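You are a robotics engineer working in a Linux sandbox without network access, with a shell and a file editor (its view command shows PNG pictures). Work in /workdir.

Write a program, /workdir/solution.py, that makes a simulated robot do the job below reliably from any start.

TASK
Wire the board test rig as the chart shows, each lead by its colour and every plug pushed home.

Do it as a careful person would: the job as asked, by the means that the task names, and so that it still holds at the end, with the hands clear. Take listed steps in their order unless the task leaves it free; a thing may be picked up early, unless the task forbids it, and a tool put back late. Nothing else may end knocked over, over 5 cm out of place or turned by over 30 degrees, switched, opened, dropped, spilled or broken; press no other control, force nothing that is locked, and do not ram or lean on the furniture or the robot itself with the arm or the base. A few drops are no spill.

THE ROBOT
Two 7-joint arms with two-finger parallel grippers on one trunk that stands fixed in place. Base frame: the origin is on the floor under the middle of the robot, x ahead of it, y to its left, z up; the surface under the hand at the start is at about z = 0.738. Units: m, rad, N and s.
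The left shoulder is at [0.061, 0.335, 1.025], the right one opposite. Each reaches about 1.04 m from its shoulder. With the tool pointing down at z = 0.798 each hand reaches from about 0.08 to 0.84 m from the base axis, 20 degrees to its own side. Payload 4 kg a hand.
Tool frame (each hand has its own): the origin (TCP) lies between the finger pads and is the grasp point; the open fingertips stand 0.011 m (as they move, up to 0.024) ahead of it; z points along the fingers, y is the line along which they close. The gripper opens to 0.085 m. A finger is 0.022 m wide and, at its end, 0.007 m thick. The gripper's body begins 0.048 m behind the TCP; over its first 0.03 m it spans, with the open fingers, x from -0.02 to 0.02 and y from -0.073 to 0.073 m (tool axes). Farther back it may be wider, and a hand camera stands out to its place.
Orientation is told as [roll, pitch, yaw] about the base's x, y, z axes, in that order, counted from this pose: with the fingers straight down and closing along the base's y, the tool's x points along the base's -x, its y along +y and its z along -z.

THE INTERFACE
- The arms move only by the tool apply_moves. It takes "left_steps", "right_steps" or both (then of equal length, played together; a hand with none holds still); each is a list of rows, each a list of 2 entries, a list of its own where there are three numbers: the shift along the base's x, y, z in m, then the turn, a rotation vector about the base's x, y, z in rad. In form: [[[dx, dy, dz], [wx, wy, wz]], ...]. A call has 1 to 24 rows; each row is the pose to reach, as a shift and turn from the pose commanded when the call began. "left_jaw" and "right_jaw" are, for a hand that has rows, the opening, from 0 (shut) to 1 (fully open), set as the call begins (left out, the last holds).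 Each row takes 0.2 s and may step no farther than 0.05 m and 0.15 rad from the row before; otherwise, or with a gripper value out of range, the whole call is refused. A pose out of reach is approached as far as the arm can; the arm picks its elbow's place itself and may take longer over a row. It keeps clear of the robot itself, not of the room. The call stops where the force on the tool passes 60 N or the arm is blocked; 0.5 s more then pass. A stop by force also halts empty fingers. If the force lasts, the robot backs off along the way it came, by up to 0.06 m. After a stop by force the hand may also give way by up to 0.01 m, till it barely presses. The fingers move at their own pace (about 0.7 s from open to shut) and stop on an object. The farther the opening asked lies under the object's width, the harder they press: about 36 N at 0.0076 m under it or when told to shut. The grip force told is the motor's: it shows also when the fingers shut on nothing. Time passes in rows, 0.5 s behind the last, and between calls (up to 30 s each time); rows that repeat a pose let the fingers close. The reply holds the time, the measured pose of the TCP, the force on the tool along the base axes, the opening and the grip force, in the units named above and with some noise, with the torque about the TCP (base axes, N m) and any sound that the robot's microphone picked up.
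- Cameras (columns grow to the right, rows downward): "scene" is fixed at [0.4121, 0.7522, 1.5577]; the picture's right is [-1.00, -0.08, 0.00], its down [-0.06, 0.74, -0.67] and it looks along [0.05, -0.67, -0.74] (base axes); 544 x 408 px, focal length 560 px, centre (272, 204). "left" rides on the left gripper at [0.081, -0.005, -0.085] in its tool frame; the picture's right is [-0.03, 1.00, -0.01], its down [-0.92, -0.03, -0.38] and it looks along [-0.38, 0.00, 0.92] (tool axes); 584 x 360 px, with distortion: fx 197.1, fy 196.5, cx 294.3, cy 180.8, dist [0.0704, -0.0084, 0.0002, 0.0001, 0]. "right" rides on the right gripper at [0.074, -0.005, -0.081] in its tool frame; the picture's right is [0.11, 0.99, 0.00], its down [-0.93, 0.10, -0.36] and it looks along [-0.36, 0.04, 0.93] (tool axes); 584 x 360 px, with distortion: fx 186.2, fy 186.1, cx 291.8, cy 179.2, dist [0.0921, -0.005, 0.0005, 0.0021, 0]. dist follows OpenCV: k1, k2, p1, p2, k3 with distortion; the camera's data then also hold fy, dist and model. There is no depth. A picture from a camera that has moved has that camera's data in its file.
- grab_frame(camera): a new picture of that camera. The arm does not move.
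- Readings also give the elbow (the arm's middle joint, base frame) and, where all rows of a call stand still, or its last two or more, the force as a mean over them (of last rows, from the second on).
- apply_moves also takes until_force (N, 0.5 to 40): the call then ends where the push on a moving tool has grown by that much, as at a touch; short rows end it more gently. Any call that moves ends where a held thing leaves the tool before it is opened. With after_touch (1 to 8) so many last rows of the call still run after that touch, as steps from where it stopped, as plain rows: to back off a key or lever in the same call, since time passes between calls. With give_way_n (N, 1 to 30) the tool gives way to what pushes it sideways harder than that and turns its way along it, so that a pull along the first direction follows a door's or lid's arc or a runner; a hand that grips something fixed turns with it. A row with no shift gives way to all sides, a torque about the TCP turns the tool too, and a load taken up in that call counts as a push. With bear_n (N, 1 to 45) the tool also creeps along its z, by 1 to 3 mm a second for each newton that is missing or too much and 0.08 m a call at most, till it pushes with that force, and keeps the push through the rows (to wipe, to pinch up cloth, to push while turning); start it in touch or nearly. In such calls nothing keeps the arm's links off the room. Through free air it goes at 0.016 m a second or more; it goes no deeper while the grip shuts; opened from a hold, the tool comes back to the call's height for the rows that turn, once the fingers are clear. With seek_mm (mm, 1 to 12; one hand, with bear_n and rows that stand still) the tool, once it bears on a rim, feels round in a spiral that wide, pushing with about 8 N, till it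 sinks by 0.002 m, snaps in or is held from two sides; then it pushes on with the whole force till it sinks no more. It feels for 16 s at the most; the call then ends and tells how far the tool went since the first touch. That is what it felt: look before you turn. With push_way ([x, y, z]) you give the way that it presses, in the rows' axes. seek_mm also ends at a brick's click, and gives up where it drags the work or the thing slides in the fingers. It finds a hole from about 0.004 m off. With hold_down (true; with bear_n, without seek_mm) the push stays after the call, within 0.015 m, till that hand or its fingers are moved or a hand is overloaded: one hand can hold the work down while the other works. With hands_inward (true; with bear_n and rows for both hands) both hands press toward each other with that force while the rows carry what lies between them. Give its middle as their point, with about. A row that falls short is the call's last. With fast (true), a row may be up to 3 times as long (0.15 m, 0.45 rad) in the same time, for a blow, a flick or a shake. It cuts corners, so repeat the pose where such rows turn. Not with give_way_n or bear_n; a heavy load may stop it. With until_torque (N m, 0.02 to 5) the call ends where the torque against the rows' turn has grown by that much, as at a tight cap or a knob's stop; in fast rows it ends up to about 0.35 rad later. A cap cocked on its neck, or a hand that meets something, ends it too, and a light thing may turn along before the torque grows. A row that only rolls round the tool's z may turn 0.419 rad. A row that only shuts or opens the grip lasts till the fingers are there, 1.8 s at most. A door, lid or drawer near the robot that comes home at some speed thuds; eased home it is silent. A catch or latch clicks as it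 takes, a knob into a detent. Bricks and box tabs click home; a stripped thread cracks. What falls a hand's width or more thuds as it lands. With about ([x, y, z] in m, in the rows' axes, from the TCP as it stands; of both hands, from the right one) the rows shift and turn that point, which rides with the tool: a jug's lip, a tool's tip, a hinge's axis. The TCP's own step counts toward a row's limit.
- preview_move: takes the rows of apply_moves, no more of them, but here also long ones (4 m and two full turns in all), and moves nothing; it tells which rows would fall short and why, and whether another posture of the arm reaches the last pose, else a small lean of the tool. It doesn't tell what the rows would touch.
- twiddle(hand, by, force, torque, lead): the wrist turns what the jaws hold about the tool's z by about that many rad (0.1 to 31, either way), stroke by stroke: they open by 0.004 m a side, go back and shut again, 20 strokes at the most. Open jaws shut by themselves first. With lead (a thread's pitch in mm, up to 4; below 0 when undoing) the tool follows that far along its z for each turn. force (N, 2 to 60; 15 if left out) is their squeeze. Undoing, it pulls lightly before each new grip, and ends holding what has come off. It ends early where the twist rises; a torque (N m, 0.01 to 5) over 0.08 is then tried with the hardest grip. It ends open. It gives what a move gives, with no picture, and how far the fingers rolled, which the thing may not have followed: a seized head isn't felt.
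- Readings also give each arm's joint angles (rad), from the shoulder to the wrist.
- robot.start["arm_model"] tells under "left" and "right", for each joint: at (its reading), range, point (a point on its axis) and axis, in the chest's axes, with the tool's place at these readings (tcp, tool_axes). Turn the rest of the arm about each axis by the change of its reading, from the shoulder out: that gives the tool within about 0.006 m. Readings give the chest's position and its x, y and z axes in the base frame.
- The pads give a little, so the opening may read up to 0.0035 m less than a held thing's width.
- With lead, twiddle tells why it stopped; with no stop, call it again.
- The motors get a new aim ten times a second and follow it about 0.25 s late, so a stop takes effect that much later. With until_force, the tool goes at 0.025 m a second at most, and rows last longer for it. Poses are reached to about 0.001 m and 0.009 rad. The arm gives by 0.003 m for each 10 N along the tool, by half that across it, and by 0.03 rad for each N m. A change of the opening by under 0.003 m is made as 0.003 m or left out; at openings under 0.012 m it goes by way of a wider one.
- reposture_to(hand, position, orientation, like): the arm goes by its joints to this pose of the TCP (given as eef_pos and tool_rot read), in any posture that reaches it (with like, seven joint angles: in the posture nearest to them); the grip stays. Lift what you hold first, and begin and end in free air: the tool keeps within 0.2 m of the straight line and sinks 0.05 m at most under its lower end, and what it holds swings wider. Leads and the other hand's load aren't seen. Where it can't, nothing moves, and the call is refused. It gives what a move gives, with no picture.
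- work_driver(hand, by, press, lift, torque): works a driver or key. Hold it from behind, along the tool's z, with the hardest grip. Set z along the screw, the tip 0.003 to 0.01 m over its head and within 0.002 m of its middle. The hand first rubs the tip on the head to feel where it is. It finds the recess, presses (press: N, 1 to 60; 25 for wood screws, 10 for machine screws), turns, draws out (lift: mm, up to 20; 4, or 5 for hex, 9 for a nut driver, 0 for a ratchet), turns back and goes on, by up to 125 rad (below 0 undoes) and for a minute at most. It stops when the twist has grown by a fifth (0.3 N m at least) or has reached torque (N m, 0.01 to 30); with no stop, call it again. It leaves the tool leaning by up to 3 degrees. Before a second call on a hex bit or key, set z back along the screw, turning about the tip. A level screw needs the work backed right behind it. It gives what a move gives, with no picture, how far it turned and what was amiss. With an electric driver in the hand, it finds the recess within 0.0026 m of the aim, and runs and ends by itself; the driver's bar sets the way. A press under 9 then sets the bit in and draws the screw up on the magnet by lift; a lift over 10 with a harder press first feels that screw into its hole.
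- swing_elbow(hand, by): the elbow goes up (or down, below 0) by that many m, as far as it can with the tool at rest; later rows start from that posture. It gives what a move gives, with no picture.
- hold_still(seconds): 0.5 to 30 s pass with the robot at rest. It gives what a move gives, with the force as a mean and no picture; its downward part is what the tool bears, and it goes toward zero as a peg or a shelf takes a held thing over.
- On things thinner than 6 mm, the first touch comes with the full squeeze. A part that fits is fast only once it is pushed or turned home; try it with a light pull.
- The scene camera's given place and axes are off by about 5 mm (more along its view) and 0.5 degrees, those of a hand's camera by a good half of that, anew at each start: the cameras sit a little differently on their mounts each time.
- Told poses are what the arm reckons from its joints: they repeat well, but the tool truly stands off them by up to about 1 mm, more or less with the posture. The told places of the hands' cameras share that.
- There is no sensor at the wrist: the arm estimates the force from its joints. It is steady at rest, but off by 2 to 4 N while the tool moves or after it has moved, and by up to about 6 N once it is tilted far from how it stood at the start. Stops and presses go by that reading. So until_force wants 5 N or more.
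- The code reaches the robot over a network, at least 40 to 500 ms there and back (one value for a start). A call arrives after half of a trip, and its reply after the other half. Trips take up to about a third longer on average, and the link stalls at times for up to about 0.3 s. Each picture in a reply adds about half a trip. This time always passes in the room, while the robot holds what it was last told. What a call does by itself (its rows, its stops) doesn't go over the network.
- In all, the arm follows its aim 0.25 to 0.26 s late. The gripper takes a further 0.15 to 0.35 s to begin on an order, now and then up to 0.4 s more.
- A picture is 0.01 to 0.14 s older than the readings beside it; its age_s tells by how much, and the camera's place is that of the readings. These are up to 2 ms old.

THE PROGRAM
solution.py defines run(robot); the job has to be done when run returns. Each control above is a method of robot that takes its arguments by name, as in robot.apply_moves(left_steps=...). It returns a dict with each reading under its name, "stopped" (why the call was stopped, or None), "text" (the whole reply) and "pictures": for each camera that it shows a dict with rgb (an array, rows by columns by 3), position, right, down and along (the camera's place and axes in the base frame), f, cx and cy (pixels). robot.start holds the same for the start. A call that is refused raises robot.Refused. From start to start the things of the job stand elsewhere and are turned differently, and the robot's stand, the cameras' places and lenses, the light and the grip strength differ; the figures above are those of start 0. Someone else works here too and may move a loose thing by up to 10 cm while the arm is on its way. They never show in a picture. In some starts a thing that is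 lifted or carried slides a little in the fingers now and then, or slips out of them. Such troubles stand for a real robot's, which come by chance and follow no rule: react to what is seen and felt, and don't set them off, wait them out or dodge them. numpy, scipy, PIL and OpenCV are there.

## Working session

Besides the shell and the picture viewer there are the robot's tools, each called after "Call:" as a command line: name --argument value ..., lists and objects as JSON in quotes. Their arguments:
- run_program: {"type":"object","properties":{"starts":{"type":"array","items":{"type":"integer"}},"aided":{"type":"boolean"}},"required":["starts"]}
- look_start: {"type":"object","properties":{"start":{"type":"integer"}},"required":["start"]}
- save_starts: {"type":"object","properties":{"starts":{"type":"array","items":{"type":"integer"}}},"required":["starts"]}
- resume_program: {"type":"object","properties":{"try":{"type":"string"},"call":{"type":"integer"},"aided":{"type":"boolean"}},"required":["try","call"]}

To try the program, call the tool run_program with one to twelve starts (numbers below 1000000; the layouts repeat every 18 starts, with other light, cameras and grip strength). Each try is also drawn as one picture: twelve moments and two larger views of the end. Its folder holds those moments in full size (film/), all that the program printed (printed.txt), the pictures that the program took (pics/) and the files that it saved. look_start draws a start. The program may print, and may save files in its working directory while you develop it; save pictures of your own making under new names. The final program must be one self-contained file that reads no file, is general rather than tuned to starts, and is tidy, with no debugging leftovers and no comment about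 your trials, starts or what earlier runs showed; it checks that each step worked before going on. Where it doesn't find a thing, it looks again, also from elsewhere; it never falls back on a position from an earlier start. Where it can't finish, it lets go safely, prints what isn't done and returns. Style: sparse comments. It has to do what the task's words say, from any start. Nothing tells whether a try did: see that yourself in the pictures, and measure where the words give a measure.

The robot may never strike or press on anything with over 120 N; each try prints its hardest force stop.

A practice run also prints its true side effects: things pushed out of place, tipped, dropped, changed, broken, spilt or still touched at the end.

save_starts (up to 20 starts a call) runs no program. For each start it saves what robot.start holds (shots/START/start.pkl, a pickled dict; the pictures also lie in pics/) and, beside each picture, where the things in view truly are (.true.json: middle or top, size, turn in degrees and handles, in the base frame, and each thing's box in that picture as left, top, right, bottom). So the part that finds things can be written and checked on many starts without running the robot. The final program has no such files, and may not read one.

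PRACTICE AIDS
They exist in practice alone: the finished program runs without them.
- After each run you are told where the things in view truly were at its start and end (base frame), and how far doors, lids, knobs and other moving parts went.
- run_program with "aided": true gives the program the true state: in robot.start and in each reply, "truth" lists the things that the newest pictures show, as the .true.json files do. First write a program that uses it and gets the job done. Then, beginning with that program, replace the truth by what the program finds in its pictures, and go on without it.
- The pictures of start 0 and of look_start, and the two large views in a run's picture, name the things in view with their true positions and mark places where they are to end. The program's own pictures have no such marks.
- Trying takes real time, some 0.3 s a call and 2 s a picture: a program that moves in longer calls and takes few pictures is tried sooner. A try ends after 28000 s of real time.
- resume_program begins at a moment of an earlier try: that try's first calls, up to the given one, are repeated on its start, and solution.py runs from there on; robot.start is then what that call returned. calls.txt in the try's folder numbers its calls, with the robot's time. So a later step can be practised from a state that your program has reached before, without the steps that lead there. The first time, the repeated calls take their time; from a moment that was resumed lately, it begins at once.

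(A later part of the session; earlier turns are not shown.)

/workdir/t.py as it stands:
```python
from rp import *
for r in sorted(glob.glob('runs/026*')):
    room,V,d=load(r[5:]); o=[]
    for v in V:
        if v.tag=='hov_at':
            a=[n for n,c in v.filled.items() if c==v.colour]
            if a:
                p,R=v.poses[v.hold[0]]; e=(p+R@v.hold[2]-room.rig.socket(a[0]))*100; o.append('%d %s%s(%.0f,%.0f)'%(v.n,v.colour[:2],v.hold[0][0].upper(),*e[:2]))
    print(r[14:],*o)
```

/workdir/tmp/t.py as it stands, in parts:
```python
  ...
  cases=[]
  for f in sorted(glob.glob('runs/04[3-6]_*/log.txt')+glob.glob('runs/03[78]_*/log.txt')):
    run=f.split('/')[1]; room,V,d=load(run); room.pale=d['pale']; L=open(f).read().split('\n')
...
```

```bash
cd /workdir && cat src/g_hands.py
```

```text
from f_survey import *

HANG = 0.37  # from a held plug down to the tip of the lead's loose end
PINCH = 0.0085  # how much of a plug's body the picking hand holds
LIGHT_PULL, FIRM_PULL = 7, 16  # N; the rig has to be held against the firm one
LEANS = (0, 0.22, 0.44)  # of the hand against a plug that it pushes; leaning, it reaches farther
FIRM_PUSH = {"bear_n": 45, "give_way_n": 2}
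DRAW = 0.7  # the slope at which a cord is drawn from under the board

# A plug in a hand: the front of its body in the tool's axes, and the tool's pitch at which its pin points down.
Hold = namedtuple("Hold", "hand kind nose lean")


def pinched(hand, kind):
    """Held from above by the front of its body, the pin on the camera's side."""
    clearance = -0.0004 if kind is CORD else 0.0007
    return Hold(hand, kind, np.array([PINCH - FINGER_HALF, 0, FINGER_END - kind.height / 2 + clearance]), -np.pi / 2)


def held_lengthwise(hand, kind, lean):
    """Held from behind by the rest of its body."""
    out = PINCH + 0.002 + FINGER_HALF * np.sin(lean)
    return Hold(hand, kind, np.array([-out * np.sin(lean), 0, FINGER_END + out * np.cos(lean)]), lean)


def nose_of(plug):
    return plug.centre + plug.axis * plug.kind.body / 2


def at_height(point, z):
    return np.array([point[0], point[1], z])


def both_ways(yaw, goal):
    turn = wrap(goal - yaw)
    return yaw + turn, yaw + turn - np.copysign(2 * np.pi, turn)


def withdrawn(aim):
    return shifted(aim, aim_axes(aim) @ [0.01, 0, -0.1])


def offering(hold, point, yaw):
    """The aim that holds a plug out from the side, its rear tipped toward the robot so that the cord droops that way."""
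    return aim_at(point, hold.nose, yaw, -1.4, 0.6 * SIDES[hold.hand])


def taking(hold, point, offer):
    """The way in to a plug that is held out; closing across the other hand's grip sets the plug straight."""
    ahead, over, beyond = aim_axes(offer).T
    over = over * np.sign(over[2])
    yaw, pitch, roll = angles_of(np.column_stack([over, np.cross(ahead, over), ahead]), np.pi)
    at = aim_at(point, hold.nose, yaw, pitch + hold.lean, roll)
    above = shifted(at, 0.06 * over - 0.04 * ahead)
    return shifted(above, 0.06 * beyond + 0.015 * UP), above, shifted(at, -0.012 * ahead), at


class Hands:
    """Picks plugs off the bench, passes them from hand to hand and pushes them home."""

    def __init__(self, body):
        self.body, self.room, self.hold, self.seated = body, body.room, None, {}

    def check_hold(self, hold):
        """A flat plug that lay askew may be held across its corners."""
        width, kind = self.body.width(hold.hand), hold.kind
        if not kind.width - (0.0028 if kind is CORD else 0.0013) < width < kind.width + (0.0026 if kind.width > kind.height else 0.0013):
            raise Trouble("the %s hand doesn't hold it as it should" % hold.hand)

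    def holding(self):
        return self.hold is not None and self.body.width(self.hold.hand) > 0.0005

    def draws(self, hold, plug, grip):
        """(cost, aims) that draw the cord out along the plug, if it may run under the rig's board."""
        rig, line = self.room.rig, nose_of(plug) - np.outer(np.linspace(0, 0.2, 21), plug.axis)
        near = line[self.room.from_board(line) < np.linspace(0.015, 0.05, 21)]
        if not len(near):
            return []
        outward, found = rig.axes[:, 1] * np.sign(rig.local(plug.centre)[1]), []
        for cost, way in ((0, plug.axis + outward), (0.2, outward), (0.4, plug.axis)):
            yaw, slope = both_ways(grip[3], heading(way) + np.pi)[0], unit(way) * np.cos(DRAW) + UP * np.sin(DRAW)
            found.append((cost, [aim_at(near[0] + length * slope, hold.nose, yaw, DRAW)
                                 for length in (max(np.linalg.norm(line[0] - near[0]), 0.08), 0.36)]))
        return found

    def meets(self, giver, anchor):
        """(cost, place) for passing a plug on, best first: so high that its lead hangs free, or near the lead's other end."""
        rig, found = self.room.rig, []
        handy = np.array([self.body.arms[giver].shoulder[0] + 0.47, rig.centre[1], 0])
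        for ahead, aside in product((0, -0.08, 0.08), (0, -0.05, 0.05, -0.1, 0.1, 0.15)):
            by = np.array([ahead, SIDES[giver] * aside, 0])
            place = rig.centre + by + (HANG + 0.03) * UP if anchor is None else anchor + by + [0.05, -0.05 * SIDES[giver], 0.19]
            found.append((2 * np.linalg.norm((place - handy)[:2]) + 40 * (anchor is not None) * by @ by, place))
        return sorted(found, key=lambda meet: meet[0])

    def lifts(self, hold, start, anchor=None, draws=()):
        """Costs and paths up, till the lead hangs free or toward its other end's socket, and on to the other hand."""
        rig, up, found = self.room.rig, raised(start, 0.06), []
        if anchor is None:
            aside = np.copysign(0.29, rig.local(start[:3])[1])
            tops = [rig.centre + self.room.bench.axes @ [x, aside, HANG] for x in (0.02, -0.06, -0.13)]
        else:
            tops = [at_height(anchor + share * (start[:3] - anchor), rig.top + 0.16) for share in (0.6, 0.3)]
        meet = self.meets(hold.hand, anchor)[0][1]
        meets = list(product((meet, meet - [0, 0.05 * SIDES[hold.hand], 0]), (0, -0.5, 0.5)))
        for (i, top), yaw, pitch in product(enumerate(tops), both_ways(start[3], GIVING_YAW[hold.hand]), (0, -0.4, -0.8)):
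            high, offers = aim_at(top, hold.nose, yaw, pitch), [offering(hold, place, yaw + turn) for place, turn in meets]
            for (cost, aims), offer in product([*draws, (2 * bool(draws), [up, (2 * up + high) / 3])], offers):
                found.append((cost + 0.05 * i, [raised(start, 0.03), *aims, high, offer, withdrawn(offer)]))
        return zip(*found)

    def ways_up(self, anchor, hold, plug, grip):
        return self.lifts(hold, grip, anchor, self.draws(hold, plug, grip) if anchor is None else [])

    def ways_aside(self, shifts, hold, cord, grip):
        return zip(*[(cost, [raised(grip, 0.035), shifted(grip, by + 0.035 * UP), shifted(grip, by + 0.003 * UP)]) for cost, by in shifts])

    def ways_off(self, hold, piece, grip):
        return zip(*[(back, [raised(grip, 0.12), shifted(grip, [-back, 0, HANG])]) for back in (0, 0.06, 0.12)])

    def close_view(self, hand, plug, ways):
        """Looks straight down on a plug, if the hand can take it and go on by one of the ways."""
        body, hold = self.body, pinched(hand, plug.kind)
        grip = aim_at(nose_of(plug), hold.nose, heading(plug.axis) + np.pi)
        view = aim_at(nose_of(plug) + 0.14 * UP, body.eyes[hand], grip[3])
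        if self.room.from_board(view[:3]) < 0.06:
            view[2] = max(view[2], self.room.rig.top + 0.07)
        costs, paths = ways(hold, plug, grip)
        plans = body.plan(hand, [[view, raised(grip, view[2] - grip[2]), grip, *path] for path in paths], costs)
        if not plans:
            return None
        body.start_best(plans, jaw=0.025)
        return (RigGround if plug.centre[2] > self.room.rig.top else Ground)(body.look(hand), self.room)

    def pinch(self, hand, plug, opening, kinds, ways):
        """Takes a plug or a cord of one of these kinds where it lies; tells the aim of the grip and the best way on."""
        body, hold, now = self.body, pinched(hand, plug.kind), self.body.aims[hand]
        grip = aim_at(nose_of(plug), hold.nose, both_ways(now[3], heading(plug.axis) + np.pi)[0])
        above = raised(grip, now[2] - grip[2])
        costs, paths = ways(hold, plug, grip)
        path = paths[body.choose(hand, [[above, grip, *path] for path in paths], np.array(costs))]
        body.travel(hand, above, raised(grip, 0.022), jaw=opening, step=0.03)
        body.travel(hand, grip, step=0.005)
        if body.force(hand)[2] > 16:
            raise Trouble("a finger came down on something")
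        body.grip(hand, 0)
        kind = min(kinds, key=lambda kind: abs(kind.width - body.width(hand)))
        pos, axes = body.pose(hand)
        nose = (nose_of(plug) + (kind.height - plug.kind.height) / 2 * UP - pos) @ axes
        hold = hold._replace(kind=kind, nose=nose * [1, 0, 1])
        self.check_hold(hold)
        self.hold = hold
        return grip, path

    def pick(self, hand, plug, opening, anchor):
        grip, lift = self.pinch(hand, plug, opening, kinds_of(plug.colour), partial(self.ways_up, anchor))
        if anchor is not None:
            self.body.travel(hand, *lift[:4], step=0.03)
        elif not self.pull(LIGHT_PULL, *lift[:4]):
            self.free_lead(grip)

    def drag(self, hand, cord, opening, shifts):
        """Moves a cord by the best of these (cost, shift) pairs; tells the shift."""
        grip, path = self.pinch(hand, cord, opening, [CORD], partial(self.ways_aside, shifts))
        self.body.travel(hand, *path, step=0.015)
        self.let_go(hand)
        return (path[-1] - grip)[:3]

    def lift_off(self, hand, piece, opening):
        """Lifts a lead off the rig by any piece of it."""
        grip, path = self.pinch(hand, piece, opening, [CORD, *kinds_of(piece.colour)], self.ways_off)
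        if not self.pull(LIGHT_PULL, *path):
            self.body.move(hand, raised(grip, 0.02), step=0.015)
            self.let_go(hand)
            raise Trouble("it is caught on the rig")

    def pull(self, force, *aims):
        """Lifts a lead on with care; tells whether it came along."""
        came = self.body.move(self.hold.hand, *aims, step=0.045, until_force=force) or not self.body.state["stopped"]
        self.check_hold(self.hold)
        return came

    def free_lead(self, grip):
        """Draws out a lead that is caught under the board while the other hand tilts the rig, or else lays its plug back."""
        body, hold, rig, back = self.body, self.hold, self.room.rig, (raised(grip, 0.04), raised(grip, 0.013))
        edge, outward = rig.world(np.clip(rig.local(grip[:3]), *BOARD_BOX)), rig.axes[:, 1] * SIDES[hold.hand]
        outs = [aim_at(edge + 0.27 * (np.cos(slope) * rot_z(turn) @ outward + np.sin(slope) * UP), hold.nose, grip[3], pitch)
                for slope, turn, pitch in product((0.5, 0.9), (0, -0.5, 0.5), (0.4, 0))]
        costs, lifts = self.lifts(hold, grip, None, [(0.05 * i, [back[0], out]) for i, out in enumerate(outs)])
        helper = other(hold.hand)
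        try:
            body.travel(hold.hand, *back, step=0.015)
            with self.rig_held(helper, SIDES[hold.hand]) as gripped:
                lift, start = lifts[body.choose(hold.hand, [lift[:4] for lift in lifts], np.array(costs))], body.aims[helper]
                for tilt in np.array([-0.15, 0.15]) * (rot_z(start[3])[:, 0] @ rig.axes[:, 1]):
                    heave = [*0.003 * outward[:2], 0.022, 0, 0, tilt] if gripped else [0, 0, -0.018, 0, 0, 0]
                    body.move(helper, *np.linspace(body.aims[helper], start + heave, 8))
                    if self.pull(FIRM_PULL, *lift[:4]):
                        return
            raise Trouble("its cord is caught under the rig")
        except Trouble:
            if self.holding():
                body.move(hold.hand, *back, step=0.015)
            self.let_go(hold.hand)
            raise

    @contextmanager
    def rig_held(self, hand, side):
        """Holds one end of the rig by the module that the fingers can span; tells whether they got round it."""
        body, rig = self.body, self.room.rig
        x0, x1 = np.divide(MODULES["adapter" if side > 0 else "ammeter"][0][:2], 1000)
        reaches = (0.157, 0.3), (0.157, 0.45), (0.14, 0.45), (0.14, 0.6), (0.125, 0.65)
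        options = [(np.array([(x0 + x1) / 2, side * y, -0.018]), rig.yaw + np.pi + sign * side * np.pi / 2, sign * pitch)
                   for y, pitch in reaches for sign in (-1, 1)]
        grips = [aim_at(rig.world(place), OPEN_TIPS, yaw, pitch) for place, yaw, pitch in options]
        plans = body.plan(hand, [[raised(grip, 0.07), raised(grip, 0.025)] for grip in grips], 0.1 * np.arange(len(grips)))
        place, yaw, pitch = options[body.start_best(plans, jaw=FULL_OPENING).index]
        seen = self.room.follow_rig(body.look(hand)) or rig
        for play in (0, 0.0015, -0.0015, 0.003, -0.003):
            aim = aim_at(seen.world(place + [play, 0, 0]), OPEN_TIPS, yaw + seen.yaw - rig.yaw, pitch)
            body.travel(hand, raised(aim, 0.03), step=0.02)
            if body.move(hand, aim, until_force=12) or body.aims[hand][2] < aim[2] + 0.007:
                body.grip(hand, 0)
                break
        start = body.aims[hand]
        try:
            yield x1 - x0 - 0.005 < body.width(hand) < FULL_OPENING - 0.0003
        finally:
            body.move(hand, [*body.pose(hand)[0][:2], *start[2:]], step=0.004)
            body.grip(hand, FULL_OPENING)
            body.shift(hand, 0.05 * UP, step=0.015)
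            self.rise(hand)
            park(body, hand, rig.centre)

    def layings(self, hold, yaw, socket, place, poses):
        """Paths that set a lead's hanging end down, for (turn from the arm's line, pitch) poses of the hand."""
        inward, paths = unit(at_height(self.room.rig.socket(socket) - place, 0)), []
        yaw = both_ways(yaw, heading(self.body.arms[hold.hand].shoulder - place))[0]
        for turn, pitch in poses:
            top = (place - (0.04 + 0.03 * pitch) * rot_z(yaw + turn)[:, 0]
                   + (0.24 + 0.045 * pitch + hold.kind.body + hold.kind.pin) * UP)
            points = [top + 0.02 * inward + 0.12 * UP, top + 0.02 * (UP - inward), top + 0.08 * inward - 0.06 * UP]
            paths.append([aim_at(point, hold.nose, yaw + turn, pitch + hold.lean) for point in points])
        return paths

    def lay_out(self, spots):
        """Sets the lead's hanging end down at one of the (cost, socket, place) spots; tells the place."""
        yaw, poses = self.body.aims[self.hold.hand][3], list(product((0, -0.6, 0.6, -1.3, 1.3), (0, 0.45, 0.85, 1.2)))
        paths = [path for _, socket, place in spots for path in self.layings(self.hold, yaw, socket, place, poses)]
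        best = self.body.choose(self.hold.hand, paths, np.repeat([spot[0] for spot in spots], len(poses)))
        self.body.travel(self.hold.hand, paths[best][0], step=0.03, swinging=True)
        self.body.travel(self.hold.hand, *paths[best][1:])
        return spots[best // len(poses)][2]

    def socket_yaws(self, kind, yaw):
        """The yaws round the given one at which a hand can seat this kind of plug."""
        if kind not in USB_KINDS:
            return yaw + np.radians(np.arange(-120, 121, 30))
        slot = self.room.rig.yaw + np.pi / 2 * (kind.width < kind.height)
        return [turn for flip in (0, np.pi) for turn in both_ways(yaw, slot + flip) if abs(turn - yaw) < 4]

    def deliveries(self, hold, yaw, socket, slack):
        """(cost, path) to the socket, such that the cord's slack comes down to one side; a straight arm pushes badly."""
        goal, found = self.room.rig.socket(socket), []
        tip, aside, low = goal + hold.kind.pin * UP, at_height(slack, 0), min(slack[2], 0.05)
        for turn in self.socket_yaws(hold.kind, yaw):
            home = aim_at(goal, hold.nose, turn, hold.lean)
            cost = 60 * max(0.035 - self.body.spare_reach(hold.hand, home), 0) - 0.4 * unit(aside) @ rot_z(turn)[:, 0]
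            over = raised(home, hold.kind.pin + low)
            found += [(cost + 0.6 * (1 - share), [aim_at(tip + share * aside + slack[2] * UP, hold.nose, turn, hold.lean + 0.25),
                                                  shifted(over, share * aside), over, home]) for share in (1, 0.5, 0)]
        return found

    def hold_out(self, socket, slack, spot, anchor):
        """Holds the plug out where the other hand can take it and deliver it; gives that hand's plans and holds."""
        body, giving = self.body, self.hold
        taker, now = other(giving.hand), body.aims[giving.hand]
        holds = [held_lengthwise(taker, crosswise(giving.kind), lean) for lean in LEANS]
        facing = both_ways(now[3], GIVING_YAW[giving.hand])[0]
        meets = list(product(self.meets(giving.hand, anchor), (0, -0.5, 0.5)))
        aims = [offering(giving, place, facing + turn) for (_, place), turn in meets]
        costs = np.array([cost + 0.2 * abs(turn) + body.ease(taker, taking(holds[0], place, aim)[0])
                          for ((cost, place), turn), aim in zip(meets, aims)])
        for limit in (3, 3.5, 4, 5, np.inf, np.inf):
            best = body.choose(giving.hand, [[aim, withdrawn(aim)] for aim in aims], costs)
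            body.travel(giving.hand, aims[best])
            (pos, axes), options = body.pose(giving.hand), []
            for hold in holds:
                way = taking(hold, pos + axes @ giving.nose, aims[best])
                yaw = way[0][3]
                detours = [[]] if spot is None else self.layings(hold, yaw, socket, spot, [(-0.6, 0.45), (0.6, 0.45), (0, 1.2)])
                options += [(hold, cost + 2 * hold.lean, [*way, *detour, *path])
                            for detour in detours for cost, path in self.deliveries(hold, yaw, socket, slack)]
            plans = body.plan(taker, [option[2] for option in options], [option[1] for option in options], rival=False)
            if any(plan.cost < limit for plan in plans):
                return plans, [option[0] for option in options]
            costs += np.exp(-np.linalg.norm((aims - aims[best]) / [0.1, 0.1, 0.1, 1, 1, 1], axis=1))
        raise Trouble("the hands find no place to pass the plug")

    def hand_over(self, socket, slack, spot=None, anchor=None):
        """The other hand takes the plug from behind, so that it can push along it."""
        body, giver, taker = self.body, self.hold.hand, other(self.hold.hand)
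        plans, holds = self.hold_out(socket, slack, spot, anchor)
        plan = body.start_best(plans, jaw=0.044)
        self.check_hold(self.hold)
        aside, above, behind, at = plan.path[:4]
        body.travel(taker, above, (above + 3 * behind) / 4, behind, (behind + at) / 2, at, step=0.02)
        body.grip(taker, 0)
        try:
            self.check_hold(holds[plan.index])
        except Trouble:
            body.grip(taker, 0.044)
            body.travel(taker, behind, above, aside, step=0.02)
            raise
        body.grip(giver, 0.03)
        self.hold = holds[plan.index]
        body.move(giver, withdrawn(body.aims[giver]), step=0.025)
        self.check_hold(self.hold)
        park(body, giver, max(plan.path, key=lambda aim: SIDES[giver] * aim[1])[:3], body.sweep(taker, plan.path[4:]))

    def hover(self, socket, slack):
        """Brings the plug over its socket; tells the aim at which it will be home."""
        body, hold, rig = self.body, self.hold, None
        for height in (0.03, 0.1, 0.03, 0.14, 0.06):
            if rig is not self.room.rig:
                rig = self.room.rig
                costs, paths = zip(*self.deliveries(hold, body.aims[hold.hand][3], socket, slack))
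                *path, home = paths[body.choose(hold.hand, paths, np.array(costs))]
            body.travel(hold.hand, *path, raised(home, hold.kind.pin + height))
            view, path = body.look(hold.hand), []
            ring, score = find_ring(view, rig, socket, 0.006)
            seen = self.room.follow_rig(view, 0.76 if score > 0.65 else 0.68)
            if rig is self.room.rig and (score > 0.65 or seen):
                return shifted(home, (ring if score > 0.65 else seen.socket(socket)) - rig.socket(socket))
        raise Trouble(socket + " doesn't show")

    def insert(self, socket, slack):
        body, hold, home = self.body, self.hold, self.hover(socket, slack)
        hand, mouth = hold.hand, raised(home, hold.kind.pin + 0.0005)
        self.seated[socket] = hold.kind, home[3], slack
        seeks = (1.5, 3.5, 5) if hold.kind in USB_KINDS else (4, 6, 8)
        for stir, seek, force in zip((0, 0.016, 0.02), seeks, (28, 34, 40)):
            body.travel(hand, raised(mouth, 0.004), step=0.01)
            self.check_hold(hold)
            if stir:  # the pin pushes aside any cord that lies in the way
                spiral = [shifted(mouth, min(turn / 6, 1) * stir * rot_z(turn)[:, 0]) for turn in np.linspace(0, 12.5, 20)]
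                body.travel(hand, *spiral, raised(mouth, 0.002))
            if self.push_home(home, {"bear_n": force, "seek_mm": seek}, FIRM_PUSH):
                return
            depth = home[2] - body.aims[hand][2]
            body.shift(hand, (depth + hold.kind.pin + 0.0125) * UP, step=0.004)
            body.resync(hand)
            if depth > 0.0088:
                raise Trouble("the plug has given way in the fingers")
        raise Trouble("the plug didn't go into " + socket)

    def push_home(self, home, *pushes):
        """Pushes in these ways, unless the pin stays on the rim; tells whether the plug snapped in."""
        body, hand, seated = self.body, self.hold.hand, self.count_seated()
        for options in pushes:
            body.move(hand, *[body.aims[hand]] * 7, push_way=[0, 0, -1], **options)
            sunk = -body.state.get("the %s tool went since the first touch" % hand, [0, 0, 0])[2]
            on_rim = sunk < 0.0005 and body.pose(hand)[0][2] > home[2] + self.hold.kind.pin - 0.001
            body.unload(hand)
            if self.count_seated() > seated or on_rim:
                break
        return self.count_seated() > seated

    def count_seated(self):
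        """Each plug snaps as it goes home and pops as it comes out."""
        return self.body.heard.count("snap") - self.body.heard.count("pop")

    def regrip(self, socket, onward=()):
        """Grips a plug where it was seated; tells the aims at these further (height, tilt) pairs, or None if it isn't there."""
        body, (kind, yaw, _), goal = self.body, self.seated[socket], self.room.rig.socket(socket)
        hand, colour = body.nearest(goal), self.room.filled.pop(socket)
        options = [(held_lengthwise(hand, kind, lean), turn) for lean in LEANS for turn in self.socket_yaws(kind, yaw)]
        paths = [[aim_at(goal + height * UP, hold.nose, turn, hold.lean + tilt) for height, tilt in ((0.1, 0), (0, 0), *onward)]
                 for hold, turn in options]
        try:
            park(body, other(hand), goal)
            plan = body.start_best(body.plan(hand, paths, [abs(turn - yaw) + 2 * hold.lean for hold, turn in options]), jaw=kind.width + 0.012)
            seen = self.room.follow_rig(body.look(hand)) or self.room.rig
            home, *rest = [shifted(aim, seen.socket(socket) - goal) for aim in plan.path[1:]]
            body.move(hand, home, until_force=15)
            body.grip(hand, 0)
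        finally:
            self.room.filled[socket] = colour
        if abs(body.width(hand) - kind.width - 0.001) > 0.0025:
            return self.let_go(hand)
        self.hold = options[plan.index][0]
        return rest

    def unplug(self, socket):
        """Pulls a plug out again and lifts its lead clear."""
        body, aims = self.body, self.regrip(socket, [(0.03, 0), (HANG - 0.05, 0.5)])
        if aims is None:
            raise Trouble("the plug in %s can't be gripped" % socket)
        hand, seated = self.hold.hand, self.count_seated()
        body.move(hand, *aims[:1] * 10, step=0.003)
        if self.count_seated() == seated:
            body.relax(hand)
            self.leave_plug(socket)
            raise Trouble("the plug in %s doesn't come out" % socket)
        del self.room.filled[socket]
        if not self.pull(LIGHT_PULL, aims[1]):
            raise Trouble("the lead is caught")

    def rise(self, hand):
        """Goes up, and back where the arm would be too short."""
        body = self.body
        aim = raised(body.aims[hand], max(self.room.rig.top + 0.15 - body.aims[hand][2], 0))
        back = unit(at_height(body.arms[hand].shoulder - aim[:3], 0))
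        body.move(hand, shifted(aim, 1.2 * max(0.025 - body.spare_reach(hand, aim), 0) * back), step=0.025)
        body.resync(hand)

    def let_go(self, hand):
        self.hold = None
        self.body.grip(hand, self.body.width(hand) + 0.012)
        self.rise(hand)

    def leave_plug(self, socket):
        """Draws the fingers sideways off a seated plug, away from its cord, and up; another way where they catch."""
        body, hand, self.hold = self.body, self.hold.hand, None
        start, slack = body.aims[hand], self.seated[socket][2]
        away = rot_z(start[3])[:, 0] * -np.copysign(0.02, rot_z(start[3])[:, 0] @ slack)
        body.grip(hand, body.width(hand) + 0.011)
        for way in (away, -away, 1.3 * away):
            aside = shifted(start, way + 0.002 * UP)
            body.move(hand, start, aside, raised(aside, 0.008), step=0.008)
            if body.move(hand, raised(aside, 0.07), until_force=7) or not body.state["stopped"]:
                break
            body.move(hand, aside, step=0.012)
        self.rise(hand)

    def put_down(self, lines, height):
        """Comes down from this height along one of the (cost, first place, last place) lines and lets go."""
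        hold, rig = self.hold, self.room.rig
        self.rise(hold.hand)
        now, paths, costs = self.body.aims[hold.hand], [], []
        pitches = (0, -0.3) if hold.lean < 0 else (1.0, 0.7)
        for (cost, first, last), turn, pitch in product(lines, (0, -0.7, 0.7, -1.5, 1.5, -2.3, 2.3), pitches):
            low = 0.009 + hold.kind.pin * np.cos(pitch - hold.lean)
            points = [at_height(first, rig.table + height), at_height(last, rig.table + low + 0.03), at_height(last, rig.table + low)]
            paths.append([aim_at(point, hold.nose, now[3] + turn, pitch) for point in points])
            costs.append(cost)
        high, *down = paths[self.body.choose(hold.hand, paths, np.array(costs))]
        self.body.travel(hold.hand, high, step=0.03, swinging=True)
        self.body.travel(hold.hand, *down, step=0.03)
        self.let_go(hold.hand)
```

```bash
cd /workdir && sed -i "s#+glob.glob('runs/03\[78\]_\*/log.txt')##" tmp/t.py && rm -f tmp/cv.pkl && time PYTHONPATH=$PYTHONPATH:.:src timeout 560 python3 tmp/t.py 2>&1 | tail -20
```

```text
close barrel10 49 old s0.80/0.91 m0.10/0.15 | pin.6 s0.80/0.91 m0.10/0.15 | long s0.79/0.90 m0.16/0.24 | pin.6long s0.79/0.90 m0.16/0.24 | edge.8 s0.78/0.91 m0.16/0.24
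close slim12 12 old s0.86/0.92 m0.10/0.20 | pin.6 s0.91/0.92 m0.12/0.16 | long s0.88/0.93 m0.18/0.28 | pin.6long s0.91/0.93 m0.20/0.24 | edge.8 s0.88/0.93 m0.17/0.27
close slim6 16 old s0.88/0.89 m0.27/1.89 | pin.6 s0.90/0.92 m0.21/0.30 | long s0.89/0.90 m0.36/1.91 | pin.6long s0.91/0.93 m0.31/1.17 | edge.8 s0.92/0.94 m0.28/0.35
close wide16 9 old s0.84/0.94 m0.08/0.18 | pin.6 s0.88/0.90 m0.11/0.13 | long s0.86/0.94 m0.13/0.22 | pin.6long s0.89/0.90 m0.15/0.19 | edge.8 s0.85/0.94 m0.13/0.21
close wide8 23 old s0.81/0.86 m0.01/0.04 | pin.6 s0.83/0.91 m0.02/0.04 | long s0.82/0.87 m0.08/0.13 | pin.6long s0.82/0.91 m0.08/0.13 | edge.8 s0.84/0.92 m0.09/0.12
far barrel10 49 old s0.82/0.90 m0.03/0.11 | pin.6 s0.82/0.90 m0.03/0.11 | long s0.81/0.90 m0.07/0.18 | pin.6long s0.81/0.90 m0.07/0.18 | edge.8 s0.82/0.90 m0.06/0.16
far slim12 12 old s0.89/0.92 m0.11/0.19 | pin.6 s0.87/0.91 m0.10/0.14 | long s0.90/0.92 m0.17/0.26 | pin.6long s0.88/0.91 m0.17/0.21 | edge.8 s0.88/0.92 m0.14/0.24
far slim6 16 old s0.79/0.87 m0.17/1.86 | pin.6 s0.78/0.88 m0.15/0.23 | long s0.82/0.88 m0.27/1.17 | pin.6long s0.82/0.88 m0.24/0.32 | edge.8 s0.81/0.89 m0.21/0.30
far wide16 9 old s0.85/0.92 m0.08/0.15 | pin.6 s0.86/0.91 m0.10/0.11 | long s0.86/0.93 m0.13/0.19 | pin.6long s0.88/0.91 m0.15/0.16 | edge.8 s0.86/0.93 m0.12/0.18
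far wide8 22 old s0.59/0.87 m-0.24/0.08 | pin.6 s0.86/0.89 m-0.01/0.06 | long s0.78/0.88 m-0.02/0.16 | pin.6long s0.86/0.90 m0.07/0.15 | edge.8 s0.87/0.90 m0.06/0.13
real	4m4.530s
user	4m1.679s
sys	0m1.908s
```

```bash
cd /workdir && cat src/d_motion.py
```

```text
from c_arm import *

FULL_OPENING = 0.085
FINGER_END, FINGER_HALF, OPEN_TIPS = 0.0237, 0.011, 0.012 * UP
STORED = (0.53, 0.98, 0.45)  # from where on, and how high, instruments fill the bench's far left corner
HEADROOM = (0.48, 0.72)  # from this depth on, the space over the bench is free only up to this height
SWING_ROWS = 6  # a hanging lead stays calm if the hand takes one full swing to start and to stop
GIVE = np.array([0.0002, 0.0002, 0.00055])  # m per N
# Spheres (x, y, z, radius) that cover the hand behind its fingertips, in the tool's axes.
HAND_SPHERES = np.array([
    [0, 0.018, -0.012, 0.012], [0, -0.018, -0.012, 0.012], [0, 0.035, -0.045, 0.02], [0, -0.035, -0.045, 0.02],
    [0, 0.05, -0.075, 0.022], [0, -0.05, -0.075, 0.022], [0, 0, -0.05, 0.02], [0, 0, -0.095, 0.04],
    [0, 0, -0.135, 0.045], [0, 0, -0.185, 0.047], [0, 0, -0.245, 0.05], [0, 0, -0.31, 0.06],
    [0.084, 0, -0.097, 0.024], [0.055, 0.025, -0.16, 0.028], [0.055, -0.025, -0.16, 0.028], [-0.05, 0, -0.1, 0.022]])
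ARM_RADII = np.concatenate([HAND_SPHERES[:, 3], [0.05, 0.05, 0.055, 0.075, 0.07, 0.065, 0.065, 0.07]])

Plan = namedtuple("Plan", "cost hand index path posture way")


def other(hand):
    return HANDS[1 - HANDS.index(hand)]


def aim_axes(aim):
    """Tool axes of aims given as (x, y, z, yaw, pitch, roll); with pitch over 0 the camera is uppermost."""
    aim = np.asarray(aim)
    turn = Rotation.from_euler("ZXY", aim.reshape(-1, 6)[:, [3, 5, 4]])
    return turn.as_matrix().reshape(aim.shape[:-1] + (3, 3)) @ DOWN


def angles_of(axes, near_yaw):
    yaw, roll, pitch = Rotation.from_matrix(axes @ DOWN).as_euler("ZXY")
    return near_yaw + wrap(yaw - near_yaw), pitch, roll


def aim_at(point, held, yaw, pitch=0.0, roll=0.0):
    """The aim that brings a point given in the tool's axes to a point in the room."""
    aim = np.array([*point, yaw, pitch, roll])
    return shifted(aim, -aim_axes(aim) @ held)


def shifted(aim, by):
    return np.asarray(aim) + [*by, 0, 0, 0]


def raised(aim, height):
    return shifted(aim, height * UP)


def box_distance(points, half):
    d = np.abs(points) - half
    return np.linalg.norm(np.maximum(d, 0), axis=-1) + np.minimum(d.max(-1), 0)


def spheres(points, tool):
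    hand = points[:, 7, None] + HAND_SPHERES[:, :3] @ tool.transpose(0, 2, 1)
    share = np.array([0.25, 0.5, 0.75, 1])[:, None]
    links = [points[:, a, None] + (points[:, b] - points[:, a])[:, None] * share for a, b in ((5, 3), (3, 1))]
    return np.concatenate([hand] + links, 1)


class Room:
    """What the arms keep clear of. The bench's frame lies at its near right corner, the chart's at its foot."""

    def __init__(self, rig, bench, chart):
        self.rig, self.bench, self.chart = rig, bench, chart
        self.filled, self.pale, self.rig_top = {}, None, None

    def follow_rig(self, view, least_score=0.68):
        """Takes the rig's pose from a picture if it has been moved; tells the pose that the picture shows, if any."""
        score, seen = self.rig_top.locate(view, self.rig)
        if score < least_score:
            return None
        if np.linalg.norm(seen.world(MODULE_BOX) - self.rig.world(MODULE_BOX), axis=1).max() > 0.005:
            self.rig = seen
        return seen

    def on_bench(self, points):
        """How far points are inside the edges of the bench's top."""
        local = self.bench.local(points)[..., :2]
        return np.minimum(local, [BENCH_DEPTH, BENCH_WIDTH] - local).min(-1)

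    def from_board(self, points):
        return box_distance(self.rig.local(points)[..., :2], BOARD_BOX[1, :2])

    def from_plugs(self, points):
        """How far points are from the plugs that stand in the rig."""
        gaps = [box_distance(points - self.rig.socket(name), [0, 0, 0.035]) - 0.007 for name in self.filled]
        return np.minimum.reduce([np.ones(points.shape[:-1]), *gaps])

    def distance(self, points):
        rig = self.rig
        gaps = [points[..., 2] - rig.table, box_distance(rig.local(points) + [0, 0, 0.05], [0.103, 0.173, 0.05]), self.from_plugs(points)]
        x, y, z = np.moveaxis(self.chart.local(points), -1, 0)
        face = z * np.sin(CHART_LEAN) - x * np.cos(CHART_LEAN)
        gaps.append(np.maximum.reduce([face, np.abs(y) - CHART_WIDTH / 2, z - 0.27]) - 0.012)
        x, y, z = np.moveaxis(self.bench.local(points), -1, 0)
        gaps.append(y - np.interp(z, [0.3, 0.5], [0.008, 0.03]))
        gaps.append(np.maximum.reduce([STORED[0] - x, STORED[1] - y, z - STORED[2]]))
        gaps.append(np.maximum(HEADROOM[0] - x, HEADROOM[1] - z))
        gaps.append(np.hypot(points[..., 0] + 0.03, points[..., 1]) - 0.06)
        return np.minimum.reduce(gaps)


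class Body:
    """The robot's two arms: where they are aimed, and how they get elsewhere."""

    def __init__(self, robot, start):
        self.robot, self.state, self.room, self.heard = robot, start, None, ""
        self.arms = {h: Arm(start["arm_model"][h], start["chest position"]) for h in HANDS}
        self.mounts = {h: np.zeros(6) for h in HANDS}
        self.told, self.aims, self.eyes = {}, {h: np.zeros(6) for h in HANDS}, {}
        for hand in HANDS:
            self.resync(hand)
            pos, axes = self.pose(hand)
            self.eyes[hand] = (start["pictures"][hand]["position"] - pos) @ axes

    def call(self, control, **arguments):
        try:
            self.state = getattr(self.robot, control)(**arguments)
        except self.robot.Refused as refusal:
            raise Trouble("a move was refused: %s" % refusal)
        self.heard += str(self.state.get("heard") or "")

    def pose(self, hand):
        turn = Rotation.from_euler("xyz", self.state[hand + "_tool_rot"]).as_matrix()
        return np.array(self.state[hand + "_eef_pos"]), turn @ DOWN

    def joints(self, hand):
        return np.array(self.state[hand + "_joint angles"])

    def width(self, hand):
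        return self.state[hand + "_width"]

    def force(self, hand):
        return np.array(self.state[hand + "_wrist_force"])

    def span(self, hand, points):
        """How far out from this hand's shoulder points lie."""
        return np.linalg.norm((points - self.arms[hand].shoulder)[..., :2], axis=-1)

    def spare_reach(self, hand, aims):
        """How much farther out the wrist could go than it is at these aims."""
        arm = self.arms[hand]
        return arm.upper + arm.fore - np.linalg.norm(aims[..., :3] - arm.hand * aim_axes(aims)[..., 2] - arm.shoulder, axis=-1)

    def nearest(self, point):
        return min(HANDS, key=lambda hand: self.span(hand, point))

    def resync(self, hand):
        pos, axes = self.told[hand] = self.pose(hand)
        self.aims[hand] = np.array([*pos, *angles_of(axes, self.aims[hand][3])])

    def look(self, camera):
        view = View(self.robot.grab_frame(camera=camera)["pictures"][camera])
        if camera in HANDS:
            view = corrected(view, self.mounts[camera])
            view.tool, view.width = self.pose(camera), self.width(camera)
        return view

    def move(self, hand, *aims, step=0.04, jaw=None, swinging=False, **options):
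        """Goes straight from aim to aim; tells whether the hand got there unstopped."""
        rows, last = [], self.aims[hand]
        for aim in aims:
            d = np.asarray(aim) - last
            count = int(max(np.linalg.norm(d[:3]) / step, np.hypot(abs(d[3]) + abs(d[4]), d[5]) / 0.145)) + 1
            rows += [last + d * (i + 1) / count for i in range(count)]
            last = rows[-1]
        if swinging:
            rows = [self.aims[hand]] * (SWING_ROWS - 1) + rows + [last] * (SWING_ROWS - 1)
            rows = [np.mean(rows[i:i + SWING_ROWS], 0) for i in range(len(rows) - SWING_ROWS + 1)]
        if jaw is not None:
            options[hand + "_jaw"] = min(jaw / FULL_OPENING, 1.0)
        for chunk in np.array_split(rows, -(-len(rows) // 24)):
            pos, axes = self.told[hand]
            steps = [[(row[:3] - pos).tolist(), rotvec(aim_axes(row) @ axes.T).tolist()] for row in chunk]
            self.call("apply_moves", **{hand + "_steps": steps}, **options)
            self.aims[hand], self.told[hand] = chunk[-1], (chunk[-1][:3], aim_axes(chunk[-1]))
            if self.state["stopped"] or "out of reach" in self.state["text"]:
                for halted in HANDS if self.state["stopped"] else [hand]:
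                    self.resync(halted)
                return False
        if len(rows) > 3 and np.linalg.norm(self.force(hand)) < 6:
            # In free air the hand comes to rest where the robot really aims it.
            aim = self.aims[hand] = shifted(last, 0.4 * (self.pose(hand)[0] - last[:3]))
            self.told[hand] = aim[:3], aim_axes(aim)
        return True

    def travel(self, hand, *aims, **options):
        if not self.move(hand, *aims, **options):
            raise Trouble("the %s hand didn't get there: %s" % (hand, self.state["stopped"] or "out of reach"))

    def shift(self, hand, by, **options):
        return self.move(hand, shifted(self.aims[hand], by), **options)

    def relax(self, hand):
        """Aims the hand where it is."""
        self.shift(hand, self.pose(hand)[0] - self.aims[hand][:3], step=0.005)

    def unload(self, hand):
        """Takes back what the arm has given under a push."""
        self.resync(hand)
        if np.linalg.norm(self.force(hand)) > 6:
            self.shift(hand, self.force(hand) * GIVE)
            self.resync(hand)

    def grip(self, hand, opening):
        self.shift(hand, [0, 0, 0], jaw=opening)

    def risk(self, hand, q, rival=None):
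        """A cost for each posture: small in the open, infinite where it would touch or pass a joint's end."""
        arm = self.arms[hand]
        points, hinges, tool = arm.forward(q)
        centres = spheres(points, tool)
        gaps = self.room.distance(centres) - ARM_RADII
        near_hand, near_room = gaps[:, :16].min(1), gaps[:, 16:].min(1)
        near_arm = (box_distance(centres[:, :16] - arm.shoulder, [0, 0, 0.15]) - ARM_RADII[:16]).min(1) - 0.09
        if rival is not False:
            rival = self.joints(other(hand)) if rival is None else rival
            others = spheres(*self.arms[other(hand)].forward(rival[None])[::2])[0]
            squares = (centres ** 2).sum(-1)[..., None] + (others ** 2).sum(-1) - 2 * centres @ others.T
            apart = np.sqrt(np.abs(squares)) - ARM_RADII - ARM_RADII[:, None]
            near_arm = np.minimum(near_arm, apart.min((1, 2)) - 0.015)
        # With the upper arm upright, the elbow may swing to any side.
        margins = np.array([near_hand / 0.015, near_room / 0.06, near_arm / 0.04, arm.slack(q) / 0.2, q[:, 3] / 0.6, np.abs(q[:, 1]) / 0.25])
        cost = [1, 1.5, 1, 1, 1, 3 if hand == "right" else 0.5] @ np.maximum(1 - margins, 0)
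        return np.where(margins.min(0) < 0, np.inf, cost + 0.5 * hinges[:, 3, 2] ** 4 + 0.04 * q[:, 0] ** 2)

    def simulate_leg(self, hand, q, begin, end, grace, rival):
        """As simulate, for one straight move; its first steps of grace may be risky."""
        arm, d, worst, travel = self.arms[hand], end - begin, np.zeros(len(q)), np.zeros(len(q))
        counts = np.ceil(np.maximum(np.linalg.norm(d[:, :3], axis=1) / 0.04, np.linalg.norm(d[:, 3:], axis=1) / 0.2))
        for i in range(1, int(counts.max(initial=0)) + 1):
            live = np.flatnonzero(np.isfinite(worst) & (counts >= i))
            if not len(live):
                break
            aims = begin[live] + d[live] * (i / counts[live, None])
            new, reached = arm.settle(q[live], aims[:, :3], aim_axes(aims))
            jump = np.abs(new - q[live]).max(1)
            cost = np.where(reached & (jump < 0.7), self.risk(hand, new, rival) + 4 * np.maximum(jump - 0.35, 0), np.inf)
            worst[live] = np.maximum(worst[live], np.where(grace[live] >= i, np.minimum(cost, 3), cost))
            travel[live] += jump
            q[live] = new
        return q, worst, travel

    def simulate(self, hand, q, paths, rival=None):
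        """Where the arm's joints end up along each path of aims, the worst risk on it, and their travel."""
        q, worst, travel = q.copy(), np.where(self.spare_reach(hand, paths).min(1) > -0.005, 0, np.inf), np.zeros(len(q))
        grace = 2 * (np.isinf(self.risk(hand, q, rival)) | (q[:, 3] < 0.25))
        for begin, end in zip(paths.swapaxes(0, 1), paths.swapaxes(0, 1)[1:]):
            live = np.flatnonzero(np.isfinite(worst))
            _, firsts, same = np.unique(np.hstack([q, end])[live], axis=0, return_index=True, return_inverse=True)
            some = live[firsts]
            ends, risks, travels = self.simulate_leg(hand, q[some], begin[some], end[some], (grace * (travel == 0))[some], rival)
            q[live], worst[live], travel[live] = ends[same], np.maximum(worst[live], risks[same]), travel[live] + travels[same]
        return q, worst, travel

    def sweep(self, hand, aims):
        """The places that the arm is going to pass along these aims."""
        arm, postures = self.arms[hand], [self.joints(hand)[None]]
        for aim in np.linspace([self.aims[hand], *aims[:-1]], aims, 14, axis=1).reshape(-1, 1, 6):
            postures.append(arm.settle(postures[-1], aim[:, :3], aim_axes(aim))[0])
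        return cKDTree(spheres(*arm.forward(np.concatenate(postures))[::2]).reshape(-1, 3))

    def approaches(self, hand, aim):
        """Ways from the present aim to another: straight or over the top, turning either way round."""
        now, ways = self.aims[hand], []
        turn = wrap(aim[3] - now[3])
        for yaw in (now[3] + turn, now[3] + turn - np.copysign(2 * np.pi, turn)):
            end = np.array([*aim[:3], yaw, *aim[4:]])
            far = np.linalg.norm(end[:2] - now[:2]) > 0.06 or abs(yaw - now[3]) > 0.6
            height = self.room.rig.top + 0.13 if far else 0
            ways.append([now] + [raised(a, max(height - a[2], 0)) for a in (now, end)] + [end])
        return np.array(ways)

    def ease(self, hand, aim):
        """The least risk of any posture at this aim, the other arm left aside."""
        return self.risk(hand, self.arms[hand].inverse(aim[:3], aim_axes(aim)), False).min(initial=np.inf)

    def plan(self, hand, paths, costs, rival=None):
        """Ranks the ways to take up and follow one of the paths, if need be in another posture."""
        arm, now = self.arms[hand], self.joints(hand)
        paths = np.array(paths, float)
        firsts, which = np.unique(paths[:, 0], axis=0, return_inverse=True)

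        def ranked(starts):
            options = [(i, *start) for k, *start in starts if np.isfinite(start[2]) for i in np.flatnonzero(which == k)]
            if not options:
                return []
            index, postures, ways, efforts = zip(*options)
            _, risks, travels = self.simulate(hand, np.array(postures), paths[list(index)], rival)
            totals = np.take(costs, index) + efforts + risks + 0.05 * travels
            return [Plan(totals[i], hand, index[i], paths[index[i]], postures[i], ways[i])
                    for i in np.argsort(totals) if np.isfinite(totals[i])]

        ways = np.concatenate([self.approaches(hand, aim) for aim in firsts])
        ends, risks, travels = self.simulate(hand, np.tile(now, (len(ways), 1)), ways)
        plans = ranked([(i // 2, ends[i], ways[i], 0.5 * risks[i] + 0.08 * travels[i]) for i in range(len(ways))])
        if not (plans and plans[0].cost < min(costs) + 1.4):
            postures = [arm.inverse(aim[:3], aim_axes(aim)) for aim in firsts]
            plans += ranked([(k, q, None, 0.9 + 0.5 * risk + 0.2 * np.abs(q - now).max())
                             for k, some in enumerate(postures) for q, risk in zip(some, self.risk(hand, some))])
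        return plans

    def joint_route(self, hand, goal):
        """Postures to pass on the way to another, such that the hand stays high and clear."""
        arm, now = self.arms[hand], self.joints(hand)
        ends = arm.forward(np.array([now, goal]))[0][:, 7]
        rng = np.random.default_rng(0)
        vias = (now + goal) / 2 + rng.normal(size=(150, 7)) * np.linspace(0, 1, 150)[:, None] * [1, 0.6, 1, 0.6, 1, 1, 0.5]
        share = np.linspace(0, 1, 13)[1:, None, None]
        q = np.concatenate([now + (vias - now) * share, vias + (goal - vias) * share])
        flat = q.reshape(-1, 7)
        points, _, tool = arm.forward(flat)
        from_ends = np.linalg.norm(points[:, 7, None] - ends, axis=-1)
        floor = np.minimum((ends[:, 2] - 0.012 + 0.5 * from_ends).min(1), self.room.rig.top + 0.12)
        wide = (points[:, 7, 2] < floor) | (points[:, 7, 0] < 0.2) | (np.abs(points[:, 5:, 1]).max(1) > 0.65)
        risks = np.where(wide, np.inf, self.risk(hand, flat)).reshape(q.shape[:2]).max(0)
        totals = risks + 0.3 * (np.abs(vias - now).max(1) + np.abs(goal - vias).max(1)) + np.linspace(0, 0.3, 150)
        best = totals.argmin()
        if not np.isfinite(totals[best]):
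            return None
        track = np.concatenate([ends[:1], points[:, 7].reshape(len(q), -1, 3)[:, best]])
        stops = [0]
        while stops[-1] < len(q):
            a = stops[-1]
            b = len(q) if best == 0 or a >= len(share) else len(share)
            while b > a + 1 and (np.linalg.norm(track[a:b + 1] - np.linspace(track[a], track[b], b + 1 - a), axis=1).max() > 0.12
                                 or track[a:b + 1, 2].min() < min(track[a, 2], track[b, 2]) - 0.03):
                b -= 1
            stops.append(b)
        return q[np.array(stops[1:]) - 1, best]

    def take_up(self, plan, jaw):
        """Brings the arm to a plan's first aim in the plan's posture."""
        hand, aim = plan.hand, plan.path[0]
        if plan.way is not None:
            self.travel(hand, *plan.way[1:], jaw=jaw)
        else:
            route = self.joint_route(hand, plan.posture)
            if route is None:
                return False
            self.grip(hand, jaw)
            points, _, tools = self.arms[hand].forward(route)
            points[-1, 7], tools[-1] = aim[:3], aim_axes(aim)
            for q, pos, axes in zip(route, points[:, 7], tools):
                self.call("reposture_to", hand=hand, position=pos.tolist(), like=q.tolist(),
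                          orientation=Rotation.from_matrix(axes @ DOWN).as_euler("xyz").tolist())
                self.resync(hand)
                if self.state["stopped"]:
                    raise Trouble("the %s arm was stopped on its way" % hand)
        self.aims[hand], self.told[hand] = aim.copy(), (aim[:3], aim_axes(aim))
        return True

    def start_best(self, plans, jaw=None):
        for plan in sorted(plans, key=lambda plan: plan.cost)[:60]:
            if self.take_up(plan, jaw):
                return plan
        raise Trouble("no arm can get there")

    def go(self, hand, aims, costs, jaw=None):
        """Goes to the best of several aims."""
        return self.start_best(self.plan(hand, np.array(aims)[:, None], costs), jaw)

    def choose(self, hand, paths, costs, rival=None):
        """The index of the best path that goes on from the present aim and posture."""
        paths = np.array([[self.aims[hand], *path] for path in paths])
        _, risks, travels = self.simulate(hand, np.tile(self.joints(hand), (len(paths), 1)), paths, rival)
        totals = costs + risks + 0.05 * travels
        if not np.isfinite(totals.min()):
            raise Trouble("the %s arm finds no clear way on" % hand)
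        return totals.argmin()

    def look_at(self, hand, point, distance, yaws, pitches, slant=0.38):
        """A picture of a point, seen at a slant to the tool's z; earlier yaws and pitches (degrees) are liked better."""
        target = self.eyes[hand] + distance * rot_y(-slant) @ UP
        aims = [aim_at(point, target, *np.radians([yaw, pitch])) for yaw in yaws for pitch in pitches]
        self.go(hand, aims, [0.25 * (i + j) for i in range(len(yaws)) for j in range(len(pitches))], jaw=0.02)
        return self.look(hand)
```

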